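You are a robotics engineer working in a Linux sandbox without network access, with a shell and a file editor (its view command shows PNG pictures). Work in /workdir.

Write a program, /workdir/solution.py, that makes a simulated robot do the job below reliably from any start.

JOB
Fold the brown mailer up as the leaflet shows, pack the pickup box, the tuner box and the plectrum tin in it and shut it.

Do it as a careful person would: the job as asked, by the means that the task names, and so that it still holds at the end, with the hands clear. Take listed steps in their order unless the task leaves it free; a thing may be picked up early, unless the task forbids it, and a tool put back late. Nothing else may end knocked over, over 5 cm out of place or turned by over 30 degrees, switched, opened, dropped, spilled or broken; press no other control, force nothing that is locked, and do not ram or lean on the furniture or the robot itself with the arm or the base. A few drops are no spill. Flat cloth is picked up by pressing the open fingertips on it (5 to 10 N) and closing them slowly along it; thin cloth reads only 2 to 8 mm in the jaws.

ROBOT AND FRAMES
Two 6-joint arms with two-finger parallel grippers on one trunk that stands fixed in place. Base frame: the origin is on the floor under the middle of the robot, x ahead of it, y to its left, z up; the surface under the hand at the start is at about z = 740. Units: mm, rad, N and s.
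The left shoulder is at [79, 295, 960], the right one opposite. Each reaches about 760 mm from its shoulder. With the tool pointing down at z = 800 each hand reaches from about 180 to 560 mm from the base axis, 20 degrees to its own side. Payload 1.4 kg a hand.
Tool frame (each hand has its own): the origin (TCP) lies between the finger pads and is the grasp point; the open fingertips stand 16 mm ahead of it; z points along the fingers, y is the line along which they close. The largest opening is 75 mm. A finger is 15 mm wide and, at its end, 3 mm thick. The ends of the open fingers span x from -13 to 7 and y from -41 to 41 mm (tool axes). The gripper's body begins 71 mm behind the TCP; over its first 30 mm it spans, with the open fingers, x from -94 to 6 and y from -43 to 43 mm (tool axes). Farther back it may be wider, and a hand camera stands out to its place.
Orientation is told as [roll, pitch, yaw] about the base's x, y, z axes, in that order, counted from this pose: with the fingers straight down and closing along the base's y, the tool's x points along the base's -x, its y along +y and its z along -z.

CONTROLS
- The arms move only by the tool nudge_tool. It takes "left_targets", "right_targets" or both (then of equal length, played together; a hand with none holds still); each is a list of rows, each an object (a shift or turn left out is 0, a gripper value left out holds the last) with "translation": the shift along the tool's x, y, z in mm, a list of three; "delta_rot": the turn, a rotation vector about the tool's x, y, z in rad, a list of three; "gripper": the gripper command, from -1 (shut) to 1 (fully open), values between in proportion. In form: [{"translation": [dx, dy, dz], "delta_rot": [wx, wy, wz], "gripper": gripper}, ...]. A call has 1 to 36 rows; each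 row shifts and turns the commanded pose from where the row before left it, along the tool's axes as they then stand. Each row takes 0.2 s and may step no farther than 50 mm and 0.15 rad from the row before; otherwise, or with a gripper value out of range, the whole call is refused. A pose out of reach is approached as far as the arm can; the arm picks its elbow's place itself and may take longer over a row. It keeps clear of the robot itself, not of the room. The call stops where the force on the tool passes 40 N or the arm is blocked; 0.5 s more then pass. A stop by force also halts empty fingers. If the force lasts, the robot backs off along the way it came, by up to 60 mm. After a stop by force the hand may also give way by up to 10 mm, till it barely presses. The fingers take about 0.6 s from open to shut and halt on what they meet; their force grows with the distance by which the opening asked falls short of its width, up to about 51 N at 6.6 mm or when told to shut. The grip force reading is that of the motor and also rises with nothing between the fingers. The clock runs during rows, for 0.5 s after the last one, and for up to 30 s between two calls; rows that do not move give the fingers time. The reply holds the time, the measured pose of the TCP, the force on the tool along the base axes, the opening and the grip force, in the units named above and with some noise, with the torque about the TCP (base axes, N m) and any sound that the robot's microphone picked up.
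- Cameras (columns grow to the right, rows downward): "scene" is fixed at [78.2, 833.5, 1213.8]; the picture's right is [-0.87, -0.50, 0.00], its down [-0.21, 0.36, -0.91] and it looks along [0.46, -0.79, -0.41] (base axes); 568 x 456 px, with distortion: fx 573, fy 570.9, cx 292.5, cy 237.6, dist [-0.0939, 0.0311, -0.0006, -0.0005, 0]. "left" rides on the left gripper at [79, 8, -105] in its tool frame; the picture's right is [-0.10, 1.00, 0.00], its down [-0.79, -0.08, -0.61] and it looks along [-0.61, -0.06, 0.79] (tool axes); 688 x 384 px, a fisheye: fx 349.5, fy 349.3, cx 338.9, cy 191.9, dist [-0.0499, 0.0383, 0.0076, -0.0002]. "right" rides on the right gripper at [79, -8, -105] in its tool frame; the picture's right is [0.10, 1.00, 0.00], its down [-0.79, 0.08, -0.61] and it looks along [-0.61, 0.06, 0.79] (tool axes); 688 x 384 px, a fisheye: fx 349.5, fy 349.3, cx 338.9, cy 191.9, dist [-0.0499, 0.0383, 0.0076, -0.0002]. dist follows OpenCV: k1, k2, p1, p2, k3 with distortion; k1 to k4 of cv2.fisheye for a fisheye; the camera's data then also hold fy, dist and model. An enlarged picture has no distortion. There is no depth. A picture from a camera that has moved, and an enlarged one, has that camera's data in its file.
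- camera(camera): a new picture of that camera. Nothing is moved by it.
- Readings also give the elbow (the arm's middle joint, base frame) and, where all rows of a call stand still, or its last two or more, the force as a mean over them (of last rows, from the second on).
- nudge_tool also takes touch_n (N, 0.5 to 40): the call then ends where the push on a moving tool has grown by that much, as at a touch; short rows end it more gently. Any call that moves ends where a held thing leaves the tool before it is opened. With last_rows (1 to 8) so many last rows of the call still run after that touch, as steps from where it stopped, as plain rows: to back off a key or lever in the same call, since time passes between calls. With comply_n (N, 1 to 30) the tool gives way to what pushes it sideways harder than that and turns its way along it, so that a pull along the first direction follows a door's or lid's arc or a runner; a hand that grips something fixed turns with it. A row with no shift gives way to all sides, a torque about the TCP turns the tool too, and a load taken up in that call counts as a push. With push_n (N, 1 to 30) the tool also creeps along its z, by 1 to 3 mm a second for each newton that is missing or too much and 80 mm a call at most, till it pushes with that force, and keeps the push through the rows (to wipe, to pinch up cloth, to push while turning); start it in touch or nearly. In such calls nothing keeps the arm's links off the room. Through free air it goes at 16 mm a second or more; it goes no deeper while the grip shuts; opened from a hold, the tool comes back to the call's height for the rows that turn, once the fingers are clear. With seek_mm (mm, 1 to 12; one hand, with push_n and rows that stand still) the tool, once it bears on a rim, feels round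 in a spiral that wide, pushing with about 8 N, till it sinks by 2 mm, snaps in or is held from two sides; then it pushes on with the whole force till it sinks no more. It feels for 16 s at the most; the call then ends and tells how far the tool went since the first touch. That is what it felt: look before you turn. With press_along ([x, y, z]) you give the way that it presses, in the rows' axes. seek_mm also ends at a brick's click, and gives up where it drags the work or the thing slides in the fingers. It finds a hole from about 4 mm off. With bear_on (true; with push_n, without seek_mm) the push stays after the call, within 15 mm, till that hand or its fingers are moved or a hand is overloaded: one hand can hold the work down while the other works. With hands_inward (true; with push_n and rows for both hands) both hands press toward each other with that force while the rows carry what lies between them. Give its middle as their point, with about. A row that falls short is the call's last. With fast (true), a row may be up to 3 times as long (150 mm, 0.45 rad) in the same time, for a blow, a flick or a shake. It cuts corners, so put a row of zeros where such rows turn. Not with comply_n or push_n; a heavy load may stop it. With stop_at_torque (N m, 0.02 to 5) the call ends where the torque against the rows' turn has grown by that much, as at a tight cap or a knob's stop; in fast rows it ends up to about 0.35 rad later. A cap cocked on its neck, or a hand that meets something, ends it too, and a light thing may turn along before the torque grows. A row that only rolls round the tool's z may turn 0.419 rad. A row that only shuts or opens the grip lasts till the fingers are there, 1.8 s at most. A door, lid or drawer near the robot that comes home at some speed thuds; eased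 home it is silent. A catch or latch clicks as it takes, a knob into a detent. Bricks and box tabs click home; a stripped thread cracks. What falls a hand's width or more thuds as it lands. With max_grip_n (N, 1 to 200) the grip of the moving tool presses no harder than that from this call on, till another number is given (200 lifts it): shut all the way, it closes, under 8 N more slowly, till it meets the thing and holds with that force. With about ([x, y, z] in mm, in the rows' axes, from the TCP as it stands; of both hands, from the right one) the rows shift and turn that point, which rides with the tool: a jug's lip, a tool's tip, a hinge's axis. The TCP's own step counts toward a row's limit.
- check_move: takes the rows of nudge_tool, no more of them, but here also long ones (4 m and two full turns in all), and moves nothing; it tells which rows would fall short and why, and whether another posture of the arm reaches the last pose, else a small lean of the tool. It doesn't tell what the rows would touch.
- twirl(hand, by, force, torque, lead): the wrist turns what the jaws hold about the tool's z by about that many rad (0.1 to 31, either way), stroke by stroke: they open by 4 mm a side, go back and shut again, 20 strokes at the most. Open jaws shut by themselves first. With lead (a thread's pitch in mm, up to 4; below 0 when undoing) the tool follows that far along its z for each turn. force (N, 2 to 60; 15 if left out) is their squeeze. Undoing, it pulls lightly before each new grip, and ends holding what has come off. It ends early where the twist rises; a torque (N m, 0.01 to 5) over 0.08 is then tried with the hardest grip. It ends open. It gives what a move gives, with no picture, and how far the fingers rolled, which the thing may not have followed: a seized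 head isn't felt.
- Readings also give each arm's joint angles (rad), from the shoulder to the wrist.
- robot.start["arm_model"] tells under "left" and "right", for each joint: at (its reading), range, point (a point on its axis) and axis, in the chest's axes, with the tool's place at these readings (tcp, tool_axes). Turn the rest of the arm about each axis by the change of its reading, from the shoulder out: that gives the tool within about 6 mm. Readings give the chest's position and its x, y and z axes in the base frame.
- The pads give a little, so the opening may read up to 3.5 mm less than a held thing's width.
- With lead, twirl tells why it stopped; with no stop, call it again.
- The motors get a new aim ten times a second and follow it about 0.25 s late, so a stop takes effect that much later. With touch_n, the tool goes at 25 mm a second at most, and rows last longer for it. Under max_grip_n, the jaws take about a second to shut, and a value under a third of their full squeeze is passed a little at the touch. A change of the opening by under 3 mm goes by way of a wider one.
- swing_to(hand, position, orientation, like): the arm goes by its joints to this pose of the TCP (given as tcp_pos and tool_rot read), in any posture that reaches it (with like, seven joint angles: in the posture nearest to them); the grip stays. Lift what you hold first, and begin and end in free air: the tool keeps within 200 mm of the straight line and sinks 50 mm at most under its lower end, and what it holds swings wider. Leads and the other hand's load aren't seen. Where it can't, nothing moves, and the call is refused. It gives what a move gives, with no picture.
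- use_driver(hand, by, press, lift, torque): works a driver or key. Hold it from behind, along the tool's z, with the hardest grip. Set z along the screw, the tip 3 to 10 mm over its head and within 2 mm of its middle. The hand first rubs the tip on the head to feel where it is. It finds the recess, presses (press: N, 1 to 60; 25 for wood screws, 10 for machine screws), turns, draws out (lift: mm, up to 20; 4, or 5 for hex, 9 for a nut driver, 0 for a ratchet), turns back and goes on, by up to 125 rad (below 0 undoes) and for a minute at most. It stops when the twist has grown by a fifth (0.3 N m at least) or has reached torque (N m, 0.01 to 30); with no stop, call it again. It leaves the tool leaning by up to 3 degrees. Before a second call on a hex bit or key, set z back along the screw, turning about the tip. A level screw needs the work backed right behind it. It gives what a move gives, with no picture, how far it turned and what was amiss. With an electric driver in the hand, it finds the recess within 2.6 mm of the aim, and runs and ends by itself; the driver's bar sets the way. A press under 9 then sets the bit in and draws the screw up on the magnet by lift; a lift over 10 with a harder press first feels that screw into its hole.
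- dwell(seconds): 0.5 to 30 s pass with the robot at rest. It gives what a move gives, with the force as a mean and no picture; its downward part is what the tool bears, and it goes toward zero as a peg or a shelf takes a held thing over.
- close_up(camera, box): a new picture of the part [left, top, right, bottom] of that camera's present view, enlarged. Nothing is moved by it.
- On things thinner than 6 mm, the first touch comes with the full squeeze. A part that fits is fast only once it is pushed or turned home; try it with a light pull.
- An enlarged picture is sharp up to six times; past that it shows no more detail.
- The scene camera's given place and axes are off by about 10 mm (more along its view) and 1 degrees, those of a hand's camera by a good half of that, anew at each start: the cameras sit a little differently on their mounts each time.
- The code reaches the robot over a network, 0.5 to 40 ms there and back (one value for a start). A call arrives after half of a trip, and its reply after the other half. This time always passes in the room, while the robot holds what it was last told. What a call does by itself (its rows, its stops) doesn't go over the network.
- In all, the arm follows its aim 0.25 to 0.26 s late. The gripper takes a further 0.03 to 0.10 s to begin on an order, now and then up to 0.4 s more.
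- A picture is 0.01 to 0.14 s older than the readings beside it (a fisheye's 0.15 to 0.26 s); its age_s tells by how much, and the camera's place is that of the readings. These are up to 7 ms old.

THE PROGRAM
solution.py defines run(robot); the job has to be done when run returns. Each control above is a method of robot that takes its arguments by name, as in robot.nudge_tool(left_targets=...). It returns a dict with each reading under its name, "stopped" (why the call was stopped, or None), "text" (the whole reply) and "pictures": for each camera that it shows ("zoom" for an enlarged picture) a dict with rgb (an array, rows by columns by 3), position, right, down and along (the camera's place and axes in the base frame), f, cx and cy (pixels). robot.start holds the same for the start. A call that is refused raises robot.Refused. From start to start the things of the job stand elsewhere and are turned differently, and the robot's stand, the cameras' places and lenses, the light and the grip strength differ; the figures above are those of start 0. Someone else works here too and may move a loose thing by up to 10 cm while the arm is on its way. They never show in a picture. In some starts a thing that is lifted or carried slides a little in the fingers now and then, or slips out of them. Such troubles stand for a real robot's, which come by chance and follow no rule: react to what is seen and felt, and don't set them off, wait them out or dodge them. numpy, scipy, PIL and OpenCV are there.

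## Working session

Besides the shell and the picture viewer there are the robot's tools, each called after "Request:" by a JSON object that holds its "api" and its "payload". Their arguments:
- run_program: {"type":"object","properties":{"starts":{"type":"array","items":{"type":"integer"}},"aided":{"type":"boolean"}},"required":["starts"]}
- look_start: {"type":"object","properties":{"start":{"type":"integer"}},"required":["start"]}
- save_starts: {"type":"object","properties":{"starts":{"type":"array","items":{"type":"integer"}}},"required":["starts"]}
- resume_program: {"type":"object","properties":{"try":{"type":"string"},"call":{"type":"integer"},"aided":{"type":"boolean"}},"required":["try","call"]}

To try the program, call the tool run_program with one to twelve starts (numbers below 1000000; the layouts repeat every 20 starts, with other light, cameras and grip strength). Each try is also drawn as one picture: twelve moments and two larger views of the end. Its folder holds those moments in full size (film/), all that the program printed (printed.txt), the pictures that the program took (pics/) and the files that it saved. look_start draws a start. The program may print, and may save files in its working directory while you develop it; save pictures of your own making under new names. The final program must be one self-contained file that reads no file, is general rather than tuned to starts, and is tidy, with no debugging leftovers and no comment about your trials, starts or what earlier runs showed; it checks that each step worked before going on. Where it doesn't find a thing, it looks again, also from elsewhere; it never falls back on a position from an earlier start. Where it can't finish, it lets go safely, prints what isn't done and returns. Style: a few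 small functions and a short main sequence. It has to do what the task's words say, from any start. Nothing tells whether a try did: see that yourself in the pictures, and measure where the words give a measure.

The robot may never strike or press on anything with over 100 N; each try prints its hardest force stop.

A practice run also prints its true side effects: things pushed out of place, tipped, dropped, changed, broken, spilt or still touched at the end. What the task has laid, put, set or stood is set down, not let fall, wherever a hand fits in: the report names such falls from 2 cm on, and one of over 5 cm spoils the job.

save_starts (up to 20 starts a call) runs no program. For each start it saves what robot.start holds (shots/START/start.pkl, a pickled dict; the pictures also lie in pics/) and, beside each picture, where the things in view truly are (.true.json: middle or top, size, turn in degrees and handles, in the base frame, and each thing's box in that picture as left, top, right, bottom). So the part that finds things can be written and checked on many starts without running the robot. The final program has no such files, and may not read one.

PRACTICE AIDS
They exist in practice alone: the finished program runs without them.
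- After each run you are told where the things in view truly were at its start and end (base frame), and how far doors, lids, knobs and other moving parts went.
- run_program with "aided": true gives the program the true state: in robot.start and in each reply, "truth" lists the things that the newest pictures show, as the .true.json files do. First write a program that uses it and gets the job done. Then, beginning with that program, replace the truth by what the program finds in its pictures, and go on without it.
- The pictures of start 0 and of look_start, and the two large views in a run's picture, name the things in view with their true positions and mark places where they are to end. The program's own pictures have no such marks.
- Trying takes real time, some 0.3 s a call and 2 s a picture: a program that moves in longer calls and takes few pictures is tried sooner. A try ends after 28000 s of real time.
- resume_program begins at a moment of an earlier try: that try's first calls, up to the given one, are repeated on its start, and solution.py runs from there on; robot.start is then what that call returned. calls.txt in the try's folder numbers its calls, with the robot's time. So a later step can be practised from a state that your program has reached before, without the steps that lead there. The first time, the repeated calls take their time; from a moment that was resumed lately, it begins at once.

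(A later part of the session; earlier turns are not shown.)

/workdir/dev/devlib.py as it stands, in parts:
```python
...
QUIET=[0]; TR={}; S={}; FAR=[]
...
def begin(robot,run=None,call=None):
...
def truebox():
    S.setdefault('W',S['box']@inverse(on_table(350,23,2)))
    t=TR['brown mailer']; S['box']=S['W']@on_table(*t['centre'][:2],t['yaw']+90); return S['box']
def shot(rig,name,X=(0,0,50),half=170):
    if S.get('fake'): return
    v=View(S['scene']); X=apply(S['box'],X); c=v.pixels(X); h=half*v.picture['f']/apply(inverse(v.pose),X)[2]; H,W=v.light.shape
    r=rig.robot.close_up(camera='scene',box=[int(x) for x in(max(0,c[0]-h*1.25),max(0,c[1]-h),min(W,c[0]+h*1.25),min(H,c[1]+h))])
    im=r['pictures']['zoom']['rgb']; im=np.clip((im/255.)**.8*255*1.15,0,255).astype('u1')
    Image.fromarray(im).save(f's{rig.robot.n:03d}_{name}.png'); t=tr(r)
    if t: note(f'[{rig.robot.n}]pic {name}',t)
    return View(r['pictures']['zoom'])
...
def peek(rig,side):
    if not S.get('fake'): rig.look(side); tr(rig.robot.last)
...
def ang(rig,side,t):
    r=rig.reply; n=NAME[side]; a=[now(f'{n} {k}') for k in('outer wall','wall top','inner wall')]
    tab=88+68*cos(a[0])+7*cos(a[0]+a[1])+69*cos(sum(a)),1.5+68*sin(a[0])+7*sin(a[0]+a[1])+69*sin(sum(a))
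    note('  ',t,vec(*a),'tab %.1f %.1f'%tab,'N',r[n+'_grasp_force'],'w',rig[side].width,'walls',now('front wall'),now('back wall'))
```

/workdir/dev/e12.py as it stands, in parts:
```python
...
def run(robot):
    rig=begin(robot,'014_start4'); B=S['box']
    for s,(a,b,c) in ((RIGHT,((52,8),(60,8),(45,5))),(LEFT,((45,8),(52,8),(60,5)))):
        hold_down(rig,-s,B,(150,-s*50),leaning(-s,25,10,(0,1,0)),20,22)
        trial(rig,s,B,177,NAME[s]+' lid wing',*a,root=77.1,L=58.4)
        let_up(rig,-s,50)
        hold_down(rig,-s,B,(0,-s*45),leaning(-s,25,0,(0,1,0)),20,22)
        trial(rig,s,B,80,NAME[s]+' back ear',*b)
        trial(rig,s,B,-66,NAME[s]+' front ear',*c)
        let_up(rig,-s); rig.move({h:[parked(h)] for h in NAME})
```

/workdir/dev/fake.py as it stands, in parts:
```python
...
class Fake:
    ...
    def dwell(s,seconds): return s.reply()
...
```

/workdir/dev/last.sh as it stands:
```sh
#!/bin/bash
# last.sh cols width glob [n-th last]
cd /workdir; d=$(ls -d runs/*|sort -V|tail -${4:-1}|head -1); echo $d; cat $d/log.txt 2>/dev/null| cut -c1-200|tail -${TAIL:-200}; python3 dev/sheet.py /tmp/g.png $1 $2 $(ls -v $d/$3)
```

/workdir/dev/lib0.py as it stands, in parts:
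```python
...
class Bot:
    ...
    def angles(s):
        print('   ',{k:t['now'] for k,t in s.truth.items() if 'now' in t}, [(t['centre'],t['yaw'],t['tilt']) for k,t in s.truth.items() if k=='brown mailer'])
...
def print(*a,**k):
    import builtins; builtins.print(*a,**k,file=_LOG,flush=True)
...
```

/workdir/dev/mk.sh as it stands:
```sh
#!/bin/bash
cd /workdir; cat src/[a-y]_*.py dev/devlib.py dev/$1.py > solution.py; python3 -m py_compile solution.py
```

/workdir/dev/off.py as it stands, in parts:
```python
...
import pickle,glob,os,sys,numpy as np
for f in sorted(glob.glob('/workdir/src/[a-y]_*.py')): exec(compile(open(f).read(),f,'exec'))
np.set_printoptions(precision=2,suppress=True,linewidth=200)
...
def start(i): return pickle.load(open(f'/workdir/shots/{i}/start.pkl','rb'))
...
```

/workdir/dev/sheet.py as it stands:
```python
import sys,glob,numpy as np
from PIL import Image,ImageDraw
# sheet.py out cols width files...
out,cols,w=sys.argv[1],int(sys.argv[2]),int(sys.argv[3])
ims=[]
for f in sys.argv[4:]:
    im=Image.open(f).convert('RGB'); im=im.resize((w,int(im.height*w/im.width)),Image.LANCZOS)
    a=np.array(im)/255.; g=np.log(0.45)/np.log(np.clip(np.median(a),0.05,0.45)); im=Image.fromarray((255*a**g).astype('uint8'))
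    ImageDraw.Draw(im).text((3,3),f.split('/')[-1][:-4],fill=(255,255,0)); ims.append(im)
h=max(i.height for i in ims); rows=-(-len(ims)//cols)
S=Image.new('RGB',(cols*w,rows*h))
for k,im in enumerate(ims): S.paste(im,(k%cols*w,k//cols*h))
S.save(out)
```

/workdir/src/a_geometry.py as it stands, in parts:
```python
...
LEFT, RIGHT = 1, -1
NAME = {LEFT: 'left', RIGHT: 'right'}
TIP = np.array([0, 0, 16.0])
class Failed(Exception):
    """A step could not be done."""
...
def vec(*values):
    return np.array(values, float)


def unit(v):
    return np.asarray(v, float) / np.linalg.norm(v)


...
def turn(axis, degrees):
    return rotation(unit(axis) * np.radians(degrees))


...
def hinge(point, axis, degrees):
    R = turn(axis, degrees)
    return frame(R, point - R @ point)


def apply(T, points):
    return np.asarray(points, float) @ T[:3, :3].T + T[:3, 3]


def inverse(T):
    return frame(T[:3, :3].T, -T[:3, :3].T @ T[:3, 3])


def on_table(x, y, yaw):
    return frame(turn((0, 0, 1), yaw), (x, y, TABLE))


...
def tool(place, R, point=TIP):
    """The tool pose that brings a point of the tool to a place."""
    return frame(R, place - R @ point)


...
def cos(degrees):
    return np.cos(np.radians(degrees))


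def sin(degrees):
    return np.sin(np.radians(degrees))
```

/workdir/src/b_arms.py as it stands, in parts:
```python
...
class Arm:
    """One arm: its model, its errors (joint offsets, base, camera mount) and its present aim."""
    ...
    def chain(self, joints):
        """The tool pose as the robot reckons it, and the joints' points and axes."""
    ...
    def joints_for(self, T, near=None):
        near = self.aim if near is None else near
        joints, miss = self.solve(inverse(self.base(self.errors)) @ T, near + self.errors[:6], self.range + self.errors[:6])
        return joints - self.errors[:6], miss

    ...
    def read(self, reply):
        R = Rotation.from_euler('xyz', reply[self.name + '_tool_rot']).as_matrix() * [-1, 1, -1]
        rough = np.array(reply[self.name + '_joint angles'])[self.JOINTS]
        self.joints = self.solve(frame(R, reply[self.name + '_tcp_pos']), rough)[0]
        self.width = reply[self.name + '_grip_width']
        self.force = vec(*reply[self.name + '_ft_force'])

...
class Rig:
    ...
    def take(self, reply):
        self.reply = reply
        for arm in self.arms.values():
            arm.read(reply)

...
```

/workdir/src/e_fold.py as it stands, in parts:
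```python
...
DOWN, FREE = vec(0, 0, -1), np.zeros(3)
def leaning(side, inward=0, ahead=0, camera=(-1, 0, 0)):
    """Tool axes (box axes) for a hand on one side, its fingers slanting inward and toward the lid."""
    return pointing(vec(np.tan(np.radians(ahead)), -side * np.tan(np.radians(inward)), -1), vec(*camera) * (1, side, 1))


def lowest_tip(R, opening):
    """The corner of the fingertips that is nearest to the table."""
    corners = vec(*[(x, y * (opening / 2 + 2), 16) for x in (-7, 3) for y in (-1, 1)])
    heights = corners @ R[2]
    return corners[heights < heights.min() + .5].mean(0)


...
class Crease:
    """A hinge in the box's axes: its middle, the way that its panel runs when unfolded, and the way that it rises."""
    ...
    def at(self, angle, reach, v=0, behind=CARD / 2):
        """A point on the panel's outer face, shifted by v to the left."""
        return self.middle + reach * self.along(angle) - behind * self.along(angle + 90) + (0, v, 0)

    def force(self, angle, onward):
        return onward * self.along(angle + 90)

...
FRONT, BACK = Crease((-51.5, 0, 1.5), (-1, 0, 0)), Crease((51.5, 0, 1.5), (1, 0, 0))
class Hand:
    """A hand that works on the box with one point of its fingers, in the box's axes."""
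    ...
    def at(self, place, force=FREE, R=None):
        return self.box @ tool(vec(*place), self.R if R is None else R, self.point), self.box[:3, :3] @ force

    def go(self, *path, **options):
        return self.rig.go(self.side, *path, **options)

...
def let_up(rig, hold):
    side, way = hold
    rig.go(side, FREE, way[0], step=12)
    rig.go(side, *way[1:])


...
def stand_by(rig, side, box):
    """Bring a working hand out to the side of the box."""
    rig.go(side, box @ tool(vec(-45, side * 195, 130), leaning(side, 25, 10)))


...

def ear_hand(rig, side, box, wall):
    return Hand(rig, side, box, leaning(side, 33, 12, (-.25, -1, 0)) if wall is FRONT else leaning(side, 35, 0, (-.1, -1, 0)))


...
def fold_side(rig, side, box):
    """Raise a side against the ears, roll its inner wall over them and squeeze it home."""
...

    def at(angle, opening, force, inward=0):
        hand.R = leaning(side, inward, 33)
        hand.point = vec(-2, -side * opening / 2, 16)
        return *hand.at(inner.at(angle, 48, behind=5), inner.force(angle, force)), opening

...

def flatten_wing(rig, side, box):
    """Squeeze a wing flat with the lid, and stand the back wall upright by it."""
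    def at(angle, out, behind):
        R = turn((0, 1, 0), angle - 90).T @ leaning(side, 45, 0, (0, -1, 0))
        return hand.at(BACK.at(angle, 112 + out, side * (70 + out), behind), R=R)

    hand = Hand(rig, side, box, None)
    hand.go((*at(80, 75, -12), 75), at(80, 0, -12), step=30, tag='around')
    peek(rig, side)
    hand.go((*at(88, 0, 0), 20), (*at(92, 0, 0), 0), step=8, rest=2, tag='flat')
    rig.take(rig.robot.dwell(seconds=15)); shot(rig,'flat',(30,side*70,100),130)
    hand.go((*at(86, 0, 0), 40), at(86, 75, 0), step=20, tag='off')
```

```bash
cd /workdir
cat > src/c_model.py <<'E'


# ---------------------------------------------------------------- the mailer

def mirrored(half):
    return half + [(u, -v) for u, v in half[::-1]]


def mailer_panels():
    """Each panel of the flat blank: what it hangs on, a point of its crease, the way it runs from there, and its outline."""
    ear = [(54.5, 84.5), (54.5, 128), (58.5, 132), (101, 132), (115.5, 109), (117, 84.5)]
    panels = {'floor': (None, None, None, mirrored([(-51.5, 88), (51.5, 88)])),
              'front': ('floor', (-51.5, 0), (-1, 0), mirrored([(-119, 85), (-51.5, 85)])),
              'back': ('floor', (51.5, 0), (1, 0), mirrored([(51.5, 85), (119.3, 85)])),
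              'lid': ('back', (119.3, 0), (1, 0), mirrored([(119.3, 77.1), (218.9, 77.1)])),
              'flap': ('lid', (218.9, 0), (1, 0), mirrored([(218.9, 72.3), (263, 72.3), (275, 66), (280.5, 55)]))}
    halves = {'front ear': ('front', 84.5, [(-u, v) for u, v in ear]), 'back ear': ('back', 84.5, ear),
              'outer': ('floor', 88, [(-52.5, 88), (-52.5, 156), (52.5, 156), (52.5, 88)]),
              'top': ('{} outer', 156, [(-50, 156), (-50, 163), (50, 163), (50, 156)]),
              'inner': ('{} top', 163, [(-48.3, 163), (-45.5, 229), (45.5, 229), (48.3, 163)]),
              'wing': ('lid', 77.1, [(122, 77.1), (127.5, 97), (140.5, 115), (163, 135.5), (191, 135.5), (211, 77.1)])}
    for side, name in NAME.items():
        for part, (parent, v, outline) in halves.items():
            panels[f'{name} {part}'] = parent.format(name), (0, side * v), (0, side), [(u, side * v) for u, v in outline]
    return panels


PANELS = mailer_panels()


def folded(angles):
    """The move that takes each panel from the flat blank to its place, in the box's axes."""
    moves = {'floor': np.eye(4)}
    for name, (parent, point, way, _) in PANELS.items():
        if parent:
            moves[name] = moves[parent] @ hinge(vec(*point, 1.5), (way[1], -way[0], 0), angles.get(name, 0))
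    return moves
E
cat > dev/clear.py <<'E'
"""offline clearance of the hand against the folded mailer"""
import pickle,numpy as np,glob
G={'far':lambda *a:0,'S':{'fake':1},'note':print}
for f in sorted(glob.glob('/workdir/src/[a-y]_*.py')): exec(compile(open(f).read(),f,'exec'),G)
globals().update(G)
np.set_printoptions(precision=1,suppress=True,linewidth=200)
ST=pickle.load(open('/workdir/shots/4/start.pkl','rb')); ARM={s:Arm(s,ST) for s in (1,-1)}
def boxpts(x,y,z,d=4):
    ax=[np.linspace(a,b,max(2,int(abs(b-a)/d)+1)) for a,b in (x,y,z)]; P=np.stack(np.meshgrid(*ax,indexing='ij'),-1); m=np.ones(P.shape[:3],bool); m[1:-1,1:-1,1:-1]=0; return P[m]
def cyl(c,a,r,l0,l1):
    a=unit(a); e=unit(np.cross(a,(.3,.5,.81))); f=np.cross(a,e); t=np.linspace(0,6.283,36)
    return np.array([c+a*l+q*(e*np.cos(k)+f*np.sin(k)) for l in np.linspace(l0,l1,int(abs(l1-l0)/5)+2) for k in t for q in ((r,) if l not in(l0,l1) else (r,r*.66,r*.33))])
def parts(T,o,side,B):
    fin=[]
    for z in np.arange(16,-72,-3.):
        x0=np.interp(-z,[-16,0,20,40,56,71],[-8,-20,-35,-55,-97,-97]); t=np.interp(-z,[-16,0,20,40,60],[2,6.5,12,19,24])
        for x in np.linspace(x0,4,int((4-x0)/4)+2):
            for y in (o/2,o/2+t): fin+=[(x,y,z),(x,-y,z)]
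    fin=np.array(fin)
    P={'tip':fin[fin[:,2]>-5],'fin':fin[fin[:,2]<=-5],'body':boxpts((-97,5),(-43,43),(-71,-92)),'motor':cyl(vec(-46,0,0),(0,0,1),30,-92,-200),
       'cam':np.vstack([boxpts((-20,70),(-6,6),(-119,-131)),boxpts((67,102),(side*8-17,side*8+17),(-105,-142))])}
    P={k:apply(T,v) for k,v in P.items()}
    a=ARM[side]; q,miss=a.joints_for(B@T,a.at); _,pts,axes=a.chain(q); Bi=inverse(B)
    z=T[:3,2]; ax=Bi[:3,:3]@axes[4]; c=apply(T,(-44,0,-166))
    if ax@(c-apply(Bi,a.points[0]))<0: ax=-ax
    P['wrist']=cyl(c,ax,30,0,100)
    return P,miss,q
def dist(P,M,outline):
    p=apply(inverse(M),P); poly=np.array(outline,float); a,b=poly,np.roll(poly,-1,0); e=b-a
    r=p[:,None,:2]-a; t=np.clip((r*e).sum(2)/(e*e).sum(1),0,1); d=np.linalg.norm(r-t[...,None]*e,axis=2).min(1)
    c=e[:,0]*r[...,1]-e[:,1]*r[...,0]; d[(c>=0).all(1)|(c<=0).all(1)]=0
    return np.hypot(d,np.maximum(abs(p[:,2]-1.5)-1.5,0)).min()
def clear(T,o,side,angles,B=on_table(382,30,0),lim=12,skip=(),show=True):
    P,miss,q=parts(T,o,side,B); M=folded(angles); out={}
    for k,pts in P.items():
        if k!='tip' and pts[:,2].min()<lim+18: out[k,'table']=pts[:,2].min()
        for n,(_,_,_,ol) in PANELS.items():
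            if (k,n) in skip or k in skip or n in skip: continue
            d=dist(pts,M[n],ol)
            if d<lim: out[k,n]=d
    s=' '.join(f'{k}/{n}={d:.0f}' for (k,n),d in sorted(out.items(),key=lambda a:a[1]))+(f' MISS{miss:.0f}' if miss>1 else '')
    return s if show else (min([d for (k,n),d in out.items() if n!='table']+[lim]),miss)
def state(front=0,back=0,ears=0,left=None,right=None,**k):
    a={'front':front,'back':back}
    for n in('left','right'):
        for e in('front ear','back ear'): a[f'{n} {e}']=ears
    for n,v in(('left',left),('right',right)):
        if v: a.update(zip((f'{n} outer',f'{n} top',f'{n} inner'),v))
    a.update({n.replace('_',' '):v for n,v in k.items()}); return a
E
cat > /tmp/c1.py <<'E'
import sys; sys.path.insert(0,'/workdir/dev')
from clear import *
s=RIGHT
for A in (state(66,69,95,right_wing=33),state(84,85,90,right_wing=0)):
  for inw,ah,u,v in ((30,16,6,34),(30,16,13,28),(20,16,6,34),(20,16,10,20),(25,10,6,20),(15,16,10,30),(20,20,14,20),(30,16,10,10)):
    R=leaning(s,inw,ah,(0,1,0)); print(inw,ah,u,v,clear(tool(vec(u,s*v,3),R,lowest_tip(R,0)),0,s,A,lim=15,skip=('floor',)))
E
python3 /tmp/c1.py
```

```text
30 16 6 34 body/right front ear=1 fin/right front ear=3 fin/table=19
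30 16 13 28 body/right front ear=5 fin/right front ear=9 fin/table=19
20 16 6 34 fin/table=20
20 16 10 20 fin/table=20
25 10 6 20 fin/table=20
15 16 10 30 fin/table=21
20 20 14 20 fin/table=19
30 16 10 10 fin/table=19
30 16 6 34 body/front=1 body/right front ear=3 fin/right front ear=6 fin/table=19
30 16 13 28 body/right front ear=8 body/front=8 fin/right front ear=13 fin/table=19
20 16 6 34 body/front=2 fin/table=20
20 16 10 20 body/front=5 fin/table=20
25 10 6 20 wrist/flap=4 body/front=10 fin/table=20
15 16 10 30 body/front=6 fin/table=21
20 20 14 20 body/front=3 fin/table=19
30 16 10 10 body/front=5 fin/table=19
```

```bash
cd /workdir && python3 - <<'E'
s=open('src/e_fold.py').read()
s=s.replace('''def ear_hand(''','''def hold_wall(rig, side, box, force=22):
    """Grip the front wall upright and press the box down by it; gives the way out again."""
    hand = Hand(rig, side, box, leaning(side, 28, 0, (0, 1, 0)))
    hand.go((*hand.at((-66, side * 80, 125)), 60), hand.at((-66, side * 45, 45)), step=30)
    hand.go((*hand.at((-56, side * 45, 42)), 24), (*hand.at((-51.5, side * 45, 42)), 0), step=6, rest=2, tag='grip')
    if rig[side].width < 1:
        raise Failed('the front wall is not in the fingers')
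    hand.go(force * DOWN, step=10, tag='hold')
    return side, [(*hand.at((-54, side * 45, 42)), 36), hand.at((-56, side * 80, 125))]


def ear_hand(''')
s=s.replace("    rig.go(side, FREE, way[0], step=12)\n","    rig.go(side, FREE, step=12)\n    rig.go(side, way[0], step=12)\n")
open('src/e_fold.py','w').write(s)
E
cat > dev/e22.py <<'E'
@guarded
def run(robot):
    rig=begin(robot,'049_start4',133); B=truebox(); stand_by(rig,LEFT,B)
    for s in (RIGHT,LEFT):
        H=hold_wall(rig,-s,B); peek(rig,s); B=truebox()
        if s==RIGHT: flatten_wing(rig,s,B); stand_by(rig,s,B); B=truebox()
        fold_side(rig,s,B); stand_by(rig,s,B); let_up(rig,H); stand_by(rig,-s,B); B=truebox()
    shot(rig,'box',(0,0,50),130)
E
dev/mk.sh e22 && python3 dev/fake.py 049_start4 133
cat > /tmp/c1.py <<'E'
import sys; sys.path.insert(0,'/workdir/dev')
from clear import *
from scipy.spatial import cKDTree as K
B=on_table(382,50,0)
for s in (LEFT,RIGHT):
    A=state(66,84,95)
    H=tool(vec(-66,s*45,45),leaning(s,28,0,(0,1,0))); print(clear(H,60,s,A,B,lim=15))
    H=tool(vec(-51.5,s*45,42),leaning(s,28,0,(0,1,0))); print(clear(H,3,s,state(90,84,95),B,lim=15))
    PH=np.vstack(list(parts(H,3,s,B)[0].values())); w=-s
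    inner = Crease((-3, w * 85, 71), (0, 0, 1), (0, -w, 0))
    for angle,o in ((60,60),(90,68),(130,48),(178,16)):
        T=tool(inner.at(angle,48,behind=5),leaning(w,0,33),vec(-2,-w*o/2,16)); P=np.vstack(list(parts(T,o,w,B)[0].values()))
        print(angle,K(PH).query(P)[0].min().round(),clear(T,o,w,state(90,84,90,left_wing=10,right_wing=10),B,lim=15))
    for a,out,b,o in((80,75,-12,75),(80,0,-12,75),(92,0,0,3)):
        R = turn((0, 1, 0), a - 90).T @ leaning(w, 45, 0, (0, -1, 0)); T=tool(BACK.at(a,112+out,w*(70+out),b),R); P=np.vstack(list(parts(T,o,w,B)[0].values()))
        print('wing',a,out,K(PH).query(P)[0].min().round(),clear(T,o,w,state(90,69 if a<90 else 92,90,left_wing=33*(a<90),right_wing=33*(a<90)),B,lim=15))
E
python3 /tmp/c1.py
```

```text
dry run done    off [ 0.1 -0.  -0. ] tab 23

tip/front=0 fin/front=0
60 17.0 
90 6.0 
130 14.0 tip/right front ear=7 fin/right front ear=7 tip/right back ear=10
178 33.0 tip/right front ear=5 fin/right front ear=5 tip/right back ear=6 fin/right back ear=7 fin/front=9
wing 80 75 152.0 
wing 80 0 82.0 tip/lid=0 tip/right wing=0 fin/right wing=1 fin/lid=5
wing 92 0 98.0 tip/lid=0 tip/right wing=0 fin/right wing=0 fin/lid=5

tip/front=0 fin/front=0
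60 17.0 
90 6.0 
130 2.0 tip/left front ear=7 fin/left front ear=7 tip/left back ear=10
178 19.0 tip/left front ear=5 fin/left front ear=5 tip/left back ear=6 fin/left back ear=7 fin/front=9
wing 80 75 152.0 
wing 80 0 82.0 tip/lid=0 tip/left wing=0 fin/left wing=1 fin/lid=5
wing 92 0 91.0 tip/lid=0 tip/left wing=0 fin/left wing=0 fin/lid=5
```

```bash
cd /workdir && cat >> dev/clear.py <<'E'
from scipy.spatial import cKDTree as KD
def between(P,Q):
    return min((round(KD(a).query(b)[0].min()),k,l) for k,a in P.items() for l,b in Q.items())
E
cat > /tmp/c1.py <<'E'
import sys; sys.path.insert(0,'/workdir/dev')
from clear import *
B=on_table(382,50,0)
for lean,v in ((28,45),(40,45),(45,40),(50,35)):
  for s in (LEFT,RIGHT):
    H=tool(vec(-51.5,s*v,46),leaning(s,lean,0,(0,1,0))); print(lean,v,s,clear(H,3,s,state(90,84,95),B,lim=15,skip=('front',)))
    PH=parts(H,3,s,B)[0]; w=-s
    inner = Crease((-3, w * 85, 71), (0, 0, 1), (0, -w, 0))
    print('    ',[between(PH,parts(tool(inner.at(angle,48,behind=5),leaning(w,0,33),vec(-2,-w*o/2,16)),o,w,B)[0]) for angle,o in ((60,60),(90,68),(130,48),(178,16))])
E
python3 /tmp/c1.py
```

```text
28 45 1 
     [(16, 'fin', 'fin'), (7, 'fin', 'fin'), (15, 'wrist', 'wrist'), (32, 'body', 'wrist')]
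28 45 -1 
     [(16, 'fin', 'fin'), (7, 'fin', 'fin'), (1, 'wrist', 'wrist'), (20, 'wrist', 'wrist')]
40 45 1 fin/left front ear=11
     [(39, 'fin', 'fin'), (30, 'fin', 'fin'), (43, 'fin', 'body'), (49, 'body', 'wrist')]
40 45 -1 fin/right front ear=11
     [(39, 'fin', 'fin'), (30, 'fin', 'fin'), (41, 'wrist', 'wrist'), (62, 'wrist', 'wrist')]
45 40 1 fin/left front ear=11
     [(44, 'fin', 'fin'), (35, 'fin', 'fin'), (49, 'fin', 'body'), (54, 'body', 'wrist')]
45 40 -1 fin/right front ear=11
     [(44, 'fin', 'fin'), (35, 'fin', 'fin'), (49, 'fin', 'body'), (70, 'fin', 'body')]
50 35 1 fin/left front ear=11
     [(50, 'fin', 'fin'), (41, 'fin', 'fin'), (54, 'fin', 'body'), (58, 'body', 'wrist')]
50 35 -1 fin/right front ear=11
     [(50, 'fin', 'fin'), (41, 'fin', 'fin'), (54, 'fin', 'body'), (75, 'fin', 'wrist')]
```

```bash
cd /workdir && python3 - <<'E'
s=open('src/e_fold.py').read()
s=s.replace("leaning(side, 28, 0, (0, 1, 0)))\n    hand.go((*hand.at((-66, side * 80, 125)), 60), hand.at((-66, side * 45, 45)), step=30)","leaning(side, 42, 0, (0, 1, 0)))\n    hand.go((*hand.at((-66, side * 80, 115)), 56), hand.at((-66, side * 40, 45)), step=30)")
s=s.replace("side * 45, 42)","side * 40, 44)").replace("hand.at((-56, side * 80, 125))","hand.at((-56, side * 80, 115))")
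open('src/e_fold.py','w').write(s)
E
grep -n "side \* 40\|side \* 80, 1" src/e_fold.py | cut -c1-150; dev/mk.sh e22 && python3 dev/fake.py 049_start4 133
```

```text
133:    holder = hold_down(rig, -side, box, (-72, -side * 40), opening=20, force=18)
193:    hand.go((*hand.at((-66, side * 80, 115)), 56), hand.at((-66, side * 40, 45)), step=30)
194:    hand.go((*hand.at((-56, side * 40, 44)), 24), (*hand.at((-51.5, side * 40, 44)), 0), step=6, rest=2, tag='grip')
198:    return side, [(*hand.at((-54, side * 40, 44)), 36), hand.at((-56, side * 80, 115))]
dry run done    off [ 0.1 -0.  -0. ] tab 23
```

Request:
{"api": "resume_program", "payload": {"try": "049_start4", "call": 133, "aided": true}}

```text
start 4: the program ran to its end; ended at 566 s after 94 calls; force stops 0; side effects: none; picture: runs/056_start4/film.png
truly, at the start (base frame, mm): brown mailer middle [350.0, 23.0, 741.0], turned -88.0 degrees; pickup box middle [485.0, 279.0, 749.0], turned 94.0 degrees; brown mailer inside top [354.0, 23.0, 743.0], turned -88.0 degrees; tuner box middle [460.0, -209.0, 748.0], turned -97.0 degrees; plectrum tin middle [578.0, -170.0, 748.0], turned 2.0 degrees; brown mailer right inner wall middle [355.0, -173.0, 741.0], turned to -0.0 degrees (shut 90.0, open 0.0); brown mailer right wall top middle [354.0, -137.0, 741.0], turned to -0.0 degrees (shut 90.0, open 0.0); brown mailer right outer wall middle [353.0, -99.0, 741.0], turned to -0.0 degrees (shut 90.0, open 0.0); red plug middle [383.0, -325.0, 747.0], turned -90.0 degrees; brown mailer right front ear middle [269.0, -87.0, 741.0], turned to -0.0 degrees (shut 90.0, open 0.0); brown mailer right back ear middle [437.0, -82.0, 741.0], turned to 0.0 degrees (shut 90.0, open 0.0); brown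 mailer left front ear middle [263.0, 128.0, 741.0], turned to -0.0 degrees (shut 90.0, open 0.0); red patch lead middle [284.0, -355.0, 743.0]; brown mailer front wall middle [265.0, 21.0, 741.0], turned to 0.0 degrees (shut 90.0, open 0.0); red plug middle [383.0, -385.0, 747.0], turned -90.0 degrees; brown mailer left outer wall middle [346.0, 146.0, 741.0], turned to -0.0 degrees (shut 90.0, open 0.0)
truly, at the end (base frame, mm): brown mailer middle [399.0, 46.0, 741.0], turned -84.0 degrees; pickup box middle [485.0, 279.0, 749.0], turned 94.0 degrees; brown mailer inside top [403.0, 46.0, 743.0], turned -84.0 degrees; tuner box middle [460.0, -209.0, 748.0], turned -97.0 degrees; plectrum tin middle [578.0, -170.0, 748.0], turned 2.0 degrees; brown mailer left wall top middle [385.0, 175.0, 798.0], turned to 49.8 degrees (shut 90.0, open 0.0); brown mailer right wall top middle [413.0, -84.0, 798.0], turned to 47.9 degrees (shut 90.0, open 0.0); brown mailer left inner wall middle [388.0, 143.0, 810.0], turned to 63.2 degrees (shut 90.0, open 0.0); brown mailer right inner wall middle [410.0, -51.0, 811.0], turned to 64.2 degrees (shut 90.0, open 0.0); brown mailer left lid wing middle [453.0, 154.0, 858.0], turned to 0.3 degrees (shut 90.0, open 0.0); brown mailer left outer wall middle [387.0, 155.0, 768.0], turned to 51.1 degrees (shut 90.0, open 0.0); brown mailer right front ear middle [375.0, -44.0, 777.0], turned to 86.5 degrees (shut 90.0, open 0.0); brown mailer left front ear middle [356.0, 127.0, 777.0], turned to 89.3 degrees (shut 90.0, open 0.0); brown mailer right outer wall middle [411.0, -63.0, 768.0], turned to 51.5 degrees (shut 90.0, open 0.0); brown mailer right lid wing middle [471.0, -49.0, 859.0], turned to 11.1 degrees (shut 90.0, open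 0.0); brown mailer left back ear middle [422.0, 135.0, 777.0], turned to 86.3 degrees (shut 90.0, open 0.0)
truly, parts that move: brown mailer right inner wall turns from 90 (shut) to 0 (open) degrees: -0 at the start, -0 to 111.1 on the way, 64.2 at the end; brown mailer right wall top turns from 90 (shut) to 0 (open) degrees: -0 at the start, -0 to 87.7 on the way, 47.9 at the end; brown mailer right outer wall turns from 90 (shut) to 0 (open) degrees: -0 at the start, -0 to 90.5 on the way, 51.5 at the end; brown mailer right front ear turns from 90 (shut) to 0 (open) degrees: -0 at the start, -0 to 95.3 on the way, 86.5 at the end; brown mailer right back ear turns from 90 (shut) to 0 (open) degrees: 0 at the start, 0 to 91.1 on the way, 81.8 at the end; brown mailer left front ear turns from 90 (shut) to 0 (open) degrees: -0 at the start, -0 to 90.9 on the way, 89.3 at the end; brown mailer front wall turns from 90 (shut) to 0 (open) degrees: 0 at the start, 0 to 89.6 on the way, 81.7 at the end; brown mailer left outer wall turns from 90 (shut) to 0 (open) degrees: -0 at the start, -0 to 90.4 on the way, 51.1 at the end
```

```bash
cd /workdir; dev/last.sh 4 350 's*.png'
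```

```text
runs/056_start4
resumed 133
[134] l:-47,196,130 e-2,1,-0 F4,1,0 w0 bm@382,52,741,1,0
[136]grip l:-50,41,47 e2,1,3 F-0,-0,0 w2 bm@385,50,742,2,0 fw=89 bw=72
[137]hold l:-53,46,43 e-1,6,-1 F-1,0,23 w2 bm@385,49,742,2,0
[139]around r:60,-69,115 e0,1,1 F4,1,-0 w75 
[141]flat r:49,-72,111 e1,-2,-2 F1,-0,0 w3 rlw=1 l=1 bw=91
[144]off r:63,-145,187 e-1,-0,-1 F-1,1,-0 w40 rlw=11 bw=85
[149]in r:-28,-218,11 e-0,3,2 F-2,-5,3 w24 
[150]pried r:-29,-164,98 e-1,9,7 F3,-1,-0 w24 riw=2 rwt=12
[151]let r:-27,-226,16 e1,0,2 F-0,-0,0 w24 bm@386,49,742,2,0
[152] r:-28,-182,58 e0,-2,-3 F-1,-1,-1 w24 riw=8 rwt=24 row=13
[153]pinch r:-27,-190,52 e-1,-3,-1 F-1,0,-0 w2 
[154]carried r:-25,-126,108 e1,-4,-1 F-6,-3,-1 w2 bm@387,50,741,3,0 row=57
[155]released r:-25,-125,151 e1,-4,-3 F-0,-1,0 w30 bm@387,50,742,2,0 riw=4
[156]under r:-24,-186,28 e2,-1,2 F0,-1,1 w0 rwt=14 row=21
[157]s60 r:-25,-122,51 e1,-1,-1 F2,-2,-0 w0 row=58 bw=83
[158]s90 r:-26,-91,63 e-0,1,2 F-2,-2,1 w0 row=90 rbe=91
[160]r0 r:-5,-86,121 e0,3,3 F-0,-1,-1 w0 rwt=17 row=83 rbe=88
[161]r30 r:-5,-74,114 e-0,4,5 F-3,-4,0 w30 riw=9 rwt=26 row=90 rbe=90
[162]r60 r:-5,-68,100 e0,7,4 F-1,-2,2 w60 riw=16 rwt=45
[164]r90 r:-5,-67,75 e-0,3,0 F-2,-1,1 w68 rwt=74
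[165]r110 r:-4,-71,60 e1,-2,2 F-1,1,3 w62 bm@387,50,741,2,0 riw=28 rwt=82 row=86
[166]r130 r:-4,-70,44 e1,-1,1 F-1,-2,3 w48 bm@387,50,742,2,0 riw=43 rwt=87 row=88
[168]r150 r:-3,-76,36 e2,-2,5 F-0,1,3 w35 bm@387,50,741,2,0 riw=61 rfe=93
[169]r165 r:-2,-82,33 e3,-3,8 F-1,1,4 w21 riw=77
   [170] left the tool
[171]r178 r:-2,-83,29 e2,3,6 F-0,-1,6 w15 bm@387,48,741,2,0 riw=100 row=90 rfe=90 rwt=72
   before [90.3 72.3 99.8] tab 71.8 3.2 N 9.2 w 15.3 walls 89.3 82.4
[172]squeeze r:-2,-87,29 e3,-0,6 F-1,-1,5 w9 riw=111 rwt=69
   squeezed [ 90.1  68.9 111.1] tab 81.5 3.0 N 36.9 w 8.9 walls 89.3 82.4
[173] r:-1,-86,28 e2,-2,2 F-2,-7,2 w10 bm@388,48,742,2,0 riw=107 rwt=73
   lean-6 [ 90.4  73.3 106.9] tab 81.5 2.5 N 28.5 w 10.4 walls 89.3 82.4
[174] r:-0,-85,37 e3,-1,11 F-6,-11,8 w12 bm@388,48,746,3,3 riw=102 rwt=78 low=4
   lean-12 [ 90.4  78.  102.3] tab 81.5 1.9 N 58.2 w 11.6 walls 89.4 82.4
[176] r:-6,-85,21 e-3,-0,-5 F-0,1,-1 w30 bm@389,49,742,3,0 riw=109 rwt=70 low=1
   open [ 89.9  69.5 109.2] tab 79.9 3.0 N 0.1 w 30.5 walls 89.3 82.4
[177]off r:-46,-75,106 e-1,0,-4 F1,1,-0 w60 
   off [ 89.9  69.5 109.2] tab 79.9 3.0 N 0.0 w 60.5 walls 89.3 82.4
[179] r:-46,-195,129 e-0,0,-1 F-3,-1,0 w60 bm@389,48,742,3,0
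[180] l:-50,42,47 e4,-1,3 F-0,-1,1 w3 bm@388,48,742,2,0
[181] l:-59,49,41 e-2,5,-3 F1,-0,-0 w35 bm@388,48,741,2,0 lfe=90
[182] l:-64,88,107 e-5,4,-8 F-0,-0,-1 w35 bm@388,49,741,2,0 lfe=88
[185]grip r:-54,-39,45 e-2,1,1 F-1,-0,-0 w3 bm@388,49,742,1,1 riw=78 rwt=51 row=85
[186]hold r:-62,-41,38 e-10,-1,-6 F-1,-0,19 w3 bm@389,49,741,2,0
[191]in l:-35,218,13 e-7,-2,4 F0,4,2 w24 
[192]pried l:-34,170,94 e-6,-4,3 F1,0,0 w24 bm@388,49,741,2,0 liw=-2 lwt=13
[193]let l:-34,234,17 e-6,7,3 F-2,-0,1 w24 
[194] l:-33,190,57 e-5,10,-3 F3,1,-2 w24 liw=5 lwt=26 low=9
[195]pinch l:-33,195,54 e-6,7,0 F-2,-1,0 w2 bm@389,49,741,2,0 liw=9 lwt=31 low=8
[196]carried l:-31,133,107 e-5,11,-2 F-4,3,1 w2 liw=11 lwt=38 low=44
[197]released l:-27,128,147 e-1,6,-7 F-1,-0,-0 w30 liw=0
[198]under l:-33,195,24 e-6,10,-2 F1,2,-1 w0 lwt=16 low=17
[199]s60 l:-30,129,49 e-3,7,-2 F2,3,-1 w0 bm@389,48,741,2,0 low=51
[200]s90 l:-31,96,60 e-5,4,-2 F1,1,-1 w0 low=85 lbe=88
[202]r0 l:-9,91,114 e-4,2,-4 F0,1,-1 w0 lwt=19 low=82
[203]r30 l:-9,83,104 e-4,3,-5 F-2,3,2 w30 liw=5 lwt=28 low=90 lfe=90
[204]r60 l:-9,76,91 e-4,0,-4 F-2,3,1 w60 liw=12 lwt=56 lbe=90
[206]r90 l:-9,74,69 e-4,3,-6 F1,-1,2 w68 lwt=87
[207]r110 l:-9,78,52 e-4,8,-6 F-1,1,2 w62 lwt=88 liw=36
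[208]r130 l:-7,76,40 e-3,7,-3 F1,-1,2 w48 liw=51
[210]r150 l:-8,83,28 e-3,9,-3 F0,-2,2 w34 liw=72
   [211] left the tool
[212]r165 l:-6,82,25 e-1,3,-0 F-1,-1,1 w22 bm@390,49,741,2,0 liw=84 lwt=84
   [213] left the tool
[214]r178 l:-5,84,23 e-0,-3,1 F-1,-0,1 w16 bm@391,50,742,2,0 liw=100 lwt=73
   before [89.4 73.  99.6] tab 72.4 3.3 N 0.7 w 16.0 walls 88.3 83.0
[215]squeeze l:-5,86,23 e-0,-0,1 F-2,1,2 w9 bm@391,49,741,2,0 liw=112 lwt=68
   squeezed [ 90.  68. 112.] tab 81.5 3.1 N 38.1 w 8.6 walls 88.3 83.0
[216] l:-5,85,24 e-2,1,-2 F-1,3,-1 w9 bm@391,49,742,2,0 liw=110 lwt=70
   lean-6 [ 90.4  70.3 109.8] tab 81.5 2.8 N 24.6 w 9.3 walls 88.3 83.0
[217] l:-3,84,30 e-0,0,4 F-4,8,5 w11 bm@392,48,745,2,2 liw=105 lwt=75
   lean-12 [ 90.4  75.1 105.1] tab 81.5 2.3 N 36.7 w 11.4 walls 88.3 83.0
[219] l:-4,80,25 e-1,-4,-1 F-0,-1,-1 w31 bm@391,48,742,2,0 liw=94 lwt=68
   open [88.8 68.5 93.9] tab 60.7 6.9 N 0.3 w 30.6 walls 88.2 83.0
[220]off l:-46,75,108 e-1,0,-2 F1,0,-1 w60 liw=63 lwt=50 low=52 lbe=86
   off [51.6 50.  63.4] tab 62.2 79.5 N 0.1 w 60.5 walls 88.2 83.0
[224] r:-59,-44,42 e-4,-4,-2 F2,2,1 w37 bm@401,47,741,5,0 fw=84 riw=76 row=83 rbe=88
[225] r:-65,-86,110 e-8,-6,-5 F-0,2,-2 w37 bm@399,46,741,6,0 riw=64 rfe=86 rwt=48 fw=82 row=52 rbe=82
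```

View /tmp/g.png

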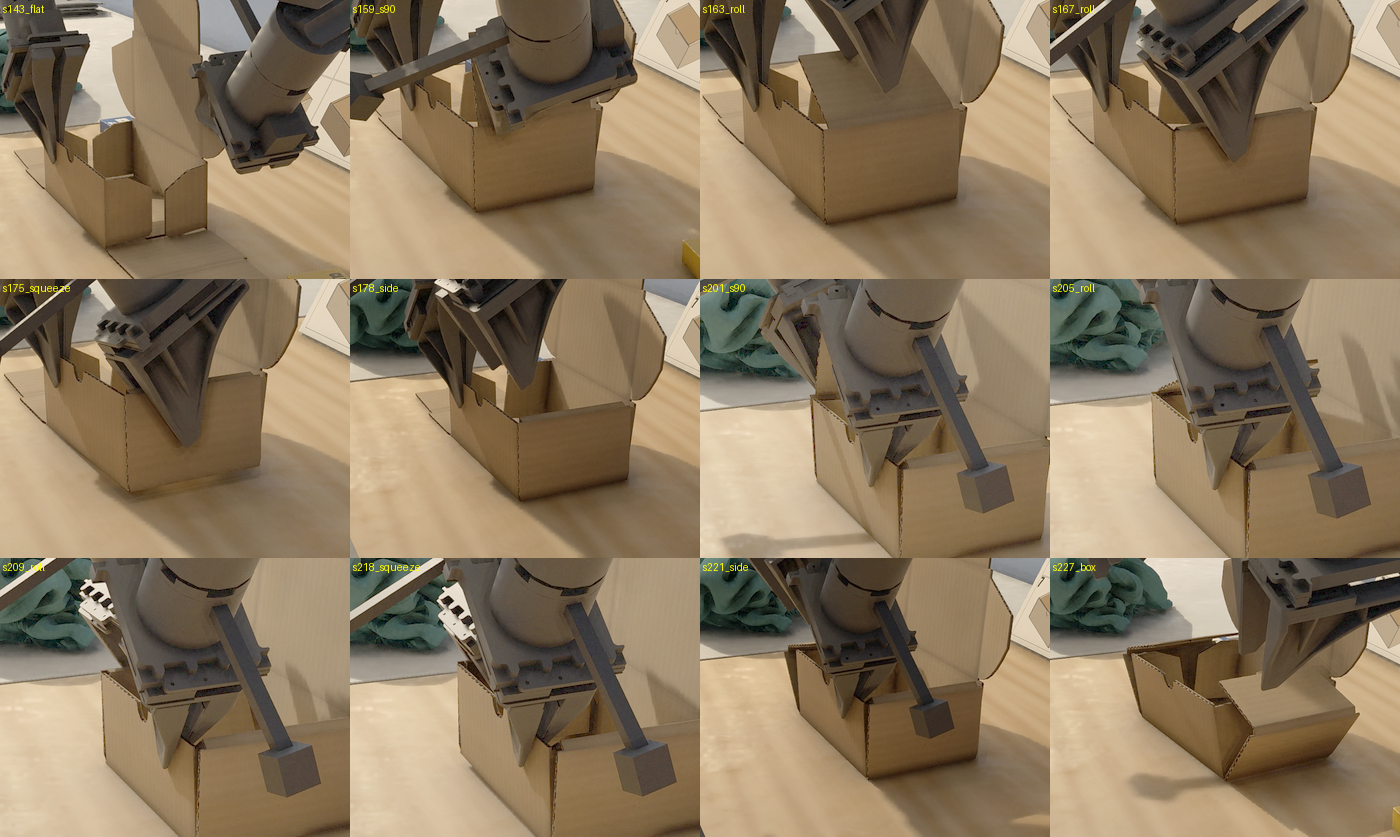

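```bash
cd /workdir
cat > dev/e22.py <<'E'
@guarded
def run(robot):
    rig=begin(robot,'056_start4',171); B=truebox(); s=RIGHT; QUIET[0]=1
    shot(rig,'a',(0,s*70,60),100)
    h=Hand(rig,s,B,leaning(s,0,33),(0,0,8)); p=vec(-8,s*84.5,56)
    h.go(11,h.at(p),step=6); ang(rig,s,'up')
    h.go(5,rest=2); ang(rig,s,'sq')
    for a in (-5,-10,-15,-20,-25,-30):
        h.go(h.at(p,4*DOWN,leaning(s,a,33)),step=4,tag='x'); ang(rig,s,f'lean{a}')
    shot(rig,'b',(0,s*70,60),100)
    h.go(FREE,30); ang(rig,s,'open'); h.go(60,h.at((-45,s*75,110)),step=20); ang(rig,s,'off')
    rig.take(rig.robot.dwell(seconds=10)); shot(rig,'c',(0,s*70,60),100); ang(rig,s,'later')
E
dev/mk.sh e22 && python3 dev/fake.py 056_start4 171; sed -n 170,173p runs/056_start4/calls.txt
```

```text
dry run done    later [90.3 72.3 99.8] tab 
170 470.2 s nudge_tool
171 472.7 s nudge_tool
172 474.1 s nudge_tool
173 476.1 s nudge_tool
```

Request:
{"api": "resume_program", "payload": {"try": "056_start4", "call": 171, "aided": true}}

```text
start 4: the program ran to its end; ended at 499 s after 14 calls; force stops 0; side effects: parts mailer front is still touched; picture: runs/057_start4/film.png
truly, at the start (base frame, mm): brown mailer middle [350.0, 23.0, 741.0], turned -88.0 degrees; pickup box middle [485.0, 279.0, 749.0], turned 94.0 degrees; brown mailer inside top [354.0, 23.0, 743.0], turned -88.0 degrees; tuner box middle [460.0, -209.0, 748.0], turned -97.0 degrees; plectrum tin middle [578.0, -170.0, 748.0], turned 2.0 degrees; brown mailer right inner wall middle [355.0, -173.0, 741.0], turned to -0.0 degrees (shut 90.0, open 0.0); brown mailer right wall top middle [354.0, -137.0, 741.0], turned to -0.0 degrees (shut 90.0, open 0.0); brown mailer right outer wall middle [353.0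, -99.0, 741.0], turned to -0.0 degrees (shut 90.0, open 0.0); red plug middle [383.0, -325.0, 747.0], turned -90.0 degrees; brown mailer right front ear middle [269.0, -87.0, 741.0], turned to -0.0 degrees (shut 90.0, open 0.0); brown mailer right back ear middle [437.0, -82.0, 741.0], turned to 0.0 degrees (shut 90.0, open 0.0); brown mailer left front ear middle [263.0, 128.0, 741.0], turned to -0.0 degrees (shut 90.0, open 0.0); red patch lead middle [284.0, -355.0, 743.0]; brown mailer front wall middle [265.0, 21.0, 741.0], turned to 0.0 degrees (shut 90.0, open 0.0); red plug middle [383.0, -385.0, 747.0], turned -90.0 degrees; brown mailer left outer wall middle [346.0, 146.0, 741.0], turned to -0.0 degrees (shut 90.0, open 0.0)
truly, at the end (base frame, mm): brown mailer middle [389.0, 48.0, 742.0], turned -88.0 degrees; pickup box middle [485.0, 279.0, 749.0], turned 94.0 degrees; brown mailer inside top [393.0, 49.0, 743.0], turned -88.0 degrees; tuner box middle [460.0, -209.0, 748.0], turned -97.0 degrees; plectrum tin middle [578.0, -170.0, 748.0], turned 2.0 degrees; brown mailer left front ear middle [356.0, 132.0, 774.0], turned to 90.7 degrees (shut 90.0, open 0.0); brown mailer front wall middle [337.0, 46.0, 775.0], turned to 89.3 degrees (shut 90.0, open 0.0); brown mailer right wall top middle [392.0, -37.0, 810.0], turned to 83.6 degrees (shut 90.0, open 0.0); brown mailer right front ear middle [363.0, -38.0, 774.0], turned to 89.4 degrees (shut 90.0, open 0.0); brown mailer left back ear middle [419.0, 136.0, 777.0], turned to 86.1 degrees (shut 90.0, open 0.0); brown mailer right inner wall middle [392.0, -33.0, 777.0], turned to 95.7 degrees (shut 90.0, open 0.0); brown mailer right outer wall middle [392.0, -40.0, 776.0], turned to 89.6 degrees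 (shut 90.0, open 0.0); brown mailer left outer wall middle [384.0, 171.0, 742.0], turned to 0.9 degrees (shut 90.0, open 0.0); brown mailer right back ear middle [425.0, -35.0, 777.0], turned to 89.4 degrees (shut 90.0, open 0.0); brown mailer right lid wing middle [454.0, -51.0, 859.0], turned to 11.0 degrees (shut 90.0, open 0.0); brown mailer back wall middle [445.0, 51.0, 775.0], turned to 82.5 degrees (shut 90.0, open 0.0)
truly, parts that move: brown mailer right inner wall turns from 90 (shut) to 0 (open) degrees: -0 at the start, -0 to 111.7 on the way, 95.7 at the end; brown mailer right wall top turns from 90 (shut) to 0 (open) degrees: -0 at the start, -0 to 87.9 on the way, 83.6 at the end; brown mailer right outer wall turns from 90 (shut) to 0 (open) degrees: -0 at the start, -0 to 90.5 on the way, 89.6 at the end; brown mailer right front ear turns from 90 (shut) to 0 (open) degrees: -0 at the start, -0 to 95.3 on the way, 89.4 at the end; brown mailer right back ear turns from 90 (shut) to 0 (open) degrees: 0 at the start, 0 to 91.1 on the way, 89.4 at the end; brown mailer left front ear turns from 90 (shut) to 0 (open) degrees: -0 at the start, -0 to 90.9 on the way, 90.7 at the end; brown mailer front wall turns from 90 (shut) to 0 (open) degrees: 0 at the start, 0 to 89.8 on the way, 89.3 at the end; brown mailer left outer wall turns from 90 (shut) to 0 (open) degrees: -0 at the start, -0 to 5.5 on the way, 0.9 at the end
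```

```bash
cd /workdir; dev/last.sh 3 400 's*.png'
```

```text
runs/057_start4
resumed 171
[172]pic a riw=97 rwt=75
   up [ 89.8  69.5 107.7] tab 78.1 3.1 N 1.2 w 11.4 walls 89.6 82.3
   sq [ 90.1  68.3 111.7] tab 81.5 3.1 N 35.0 w 8.7 walls 89.8 82.3
[175]x r:-10,-85,37 e-6,-0,-12 F0,-3,2 w9 bm@388,48,742,2,0 riw=110
   lean-5 [ 90.4  70.4 109.7] tab 81.5 2.8 N 38.7 w 9.1 walls 89.5 82.3
[176]x r:-10,-85,40 e-5,1,-9 F-2,-8,3 w10 bm@388,48,743,2,1 riw=106 rwt=75
   lean-10 [ 90.4  74.7 105.6] tab 81.6 2.3 N 58.2 w 10.4 walls 89.5 82.3
[177]x r:-8,-83,47 e-4,3,-2 F-5,-12,6 w12 bm@389,49,747,3,4 riw=102 rwt=78 low=4
   lean-15 [ 90.4  78.2 102.1] tab 81.5 1.9 N 58.2 w 11.6 walls 89.6 82.3
[178]x r:-7,-83,50 e-2,3,1 F-4,-10,7 w14 heard: click bm@389,49,748,3,4 riw=98 rwt=82
   lean-20 [90.4 82.3 98. ] tab 81.4 1.4 N 58.0 w 13.9 walls 89.6 82.4
[179]x r:-7,-84,51 e-2,3,2 F-4,-10,8 w17 bm@390,49,748,3,5 riw=96 rwt=84
   lean-25 [90.4 84.4 96. ] tab 81.5 1.1 N 57.9 w 16.9 walls 89.6 82.4
[180]x r:-6,-84,52 e-2,3,3 F-4,-9,8 w18 bm@390,49,749,3,5
   lean-30 [90.4 84.9 95.5] tab 81.5 1.1 N 57.8 w 17.7 walls 89.7 82.5
   open [90.  83.7 95.7] tab 80.3 1.3 N 0.1 w 30.0 walls 89.3 82.5
   off [89.6 83.7 95.7] tab 80.3 1.3 N 0.1 w 59.9 walls 89.3 82.5
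   later [89.6 83.6 95.7] tab 80.2 1.3 N 0.1 w 59.9 walls 89.3 82.5
```

```bash
cd /workdir
python3 - <<'E'
s=open('src/e_fold.py').read()
i=s.index("    def at(angle, opening, force, inward=0):"); j=s.index("def flatten_wing")
s=s[:i]+'''    def at(angle, reach, opening, force, inward=0):
        hand.R = leaning(side, inward, 33)
        hand.point = vec(-2, -side * opening / 2, 16)
        return *hand.at(inner.at(angle, reach, behind=5), inner.force(angle, force)), opening

    hand.go(*[at(*stage) for stage in ((0, 48, 0, 1.5, 35), (30, 48, 30, 1.5, 20), (60, 48, 60, 2, 5), (90, 48, 68, 2), (110, 48, 62, 2),
                                       (130, 48, 48, 2), (150, 42, 32, 1), (165, 32, 20, 0))], step=10, tag='rolled')
    lock_side(rig, side, box)


def lock_side(rig, side, box):
    """Squeeze the double wall near its top and rock the hand, which drags the inner wall down till its tab clicks."""
    hand, top = Hand(rig, side, box, leaning(side, 0, 33), (0, 0, 10)), vec(-8, side * 84.5, 59)
    hand.go((*hand.at(top), 16), step=6, tag='top')
    hand.go(5, rest=2, tag='squeeze'); ang(rig, side, 'squeezed')
    for lean in (-12, -18, -24):
        hand.go(hand.at(top, 2 * DOWN, leaning(side, lean, 33)), step=4, tag='x'); ang(rig, side, f'lean{lean}')
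    hand.go(FREE, 30, step=10); ang(rig, side, 'open')
    hand.point = TIP
    hand.go(hand.at((-8, side * 84.5, 95)), 0, step=20)
    hand.go(hand.at((-8, side * 83, 71)), 10 * DOWN, step=6, tag='pressed'); ang(rig, side, 'pressed')
    hand.go(FREE, hand.at((-20, side * 84.5, 110)), step=15, tag='off'); ang(rig, side, 'off')
    shot(rig,'side',(0,0,50),130)


'''+s[j:]
open('src/e_fold.py','w').write(s)
E
cat > dev/e22.py <<'E'
@guarded
def run(robot):
    rig=begin(robot,'056_start4',171); B=truebox(); s=RIGHT; peek(rig,LEFT)
    h=Hand(rig,LEFT,B,leaning(LEFT,42,0,(0,1,0))); H=LEFT,[(*h.at((-54,40,44)),36),h.at((-56,80,115))]
    lock_side(rig,s,B); stand_by(rig,s,B); let_up(rig,H); stand_by(rig,-s,B); B=truebox(); s=LEFT
    H=hold_wall(rig,-s,B); peek(rig,s); B=truebox()
    fold_side(rig,s,B); stand_by(rig,s,B); let_up(rig,H); stand_by(rig,-s,B); B=truebox()
    shot(rig,'box',(0,0,50),130)
E
dev/mk.sh e22 && python3 dev/fake.py 056_start4 171
```

```text
dry run done    off [ 0.7 -0.1 -0.1] tab 23
```

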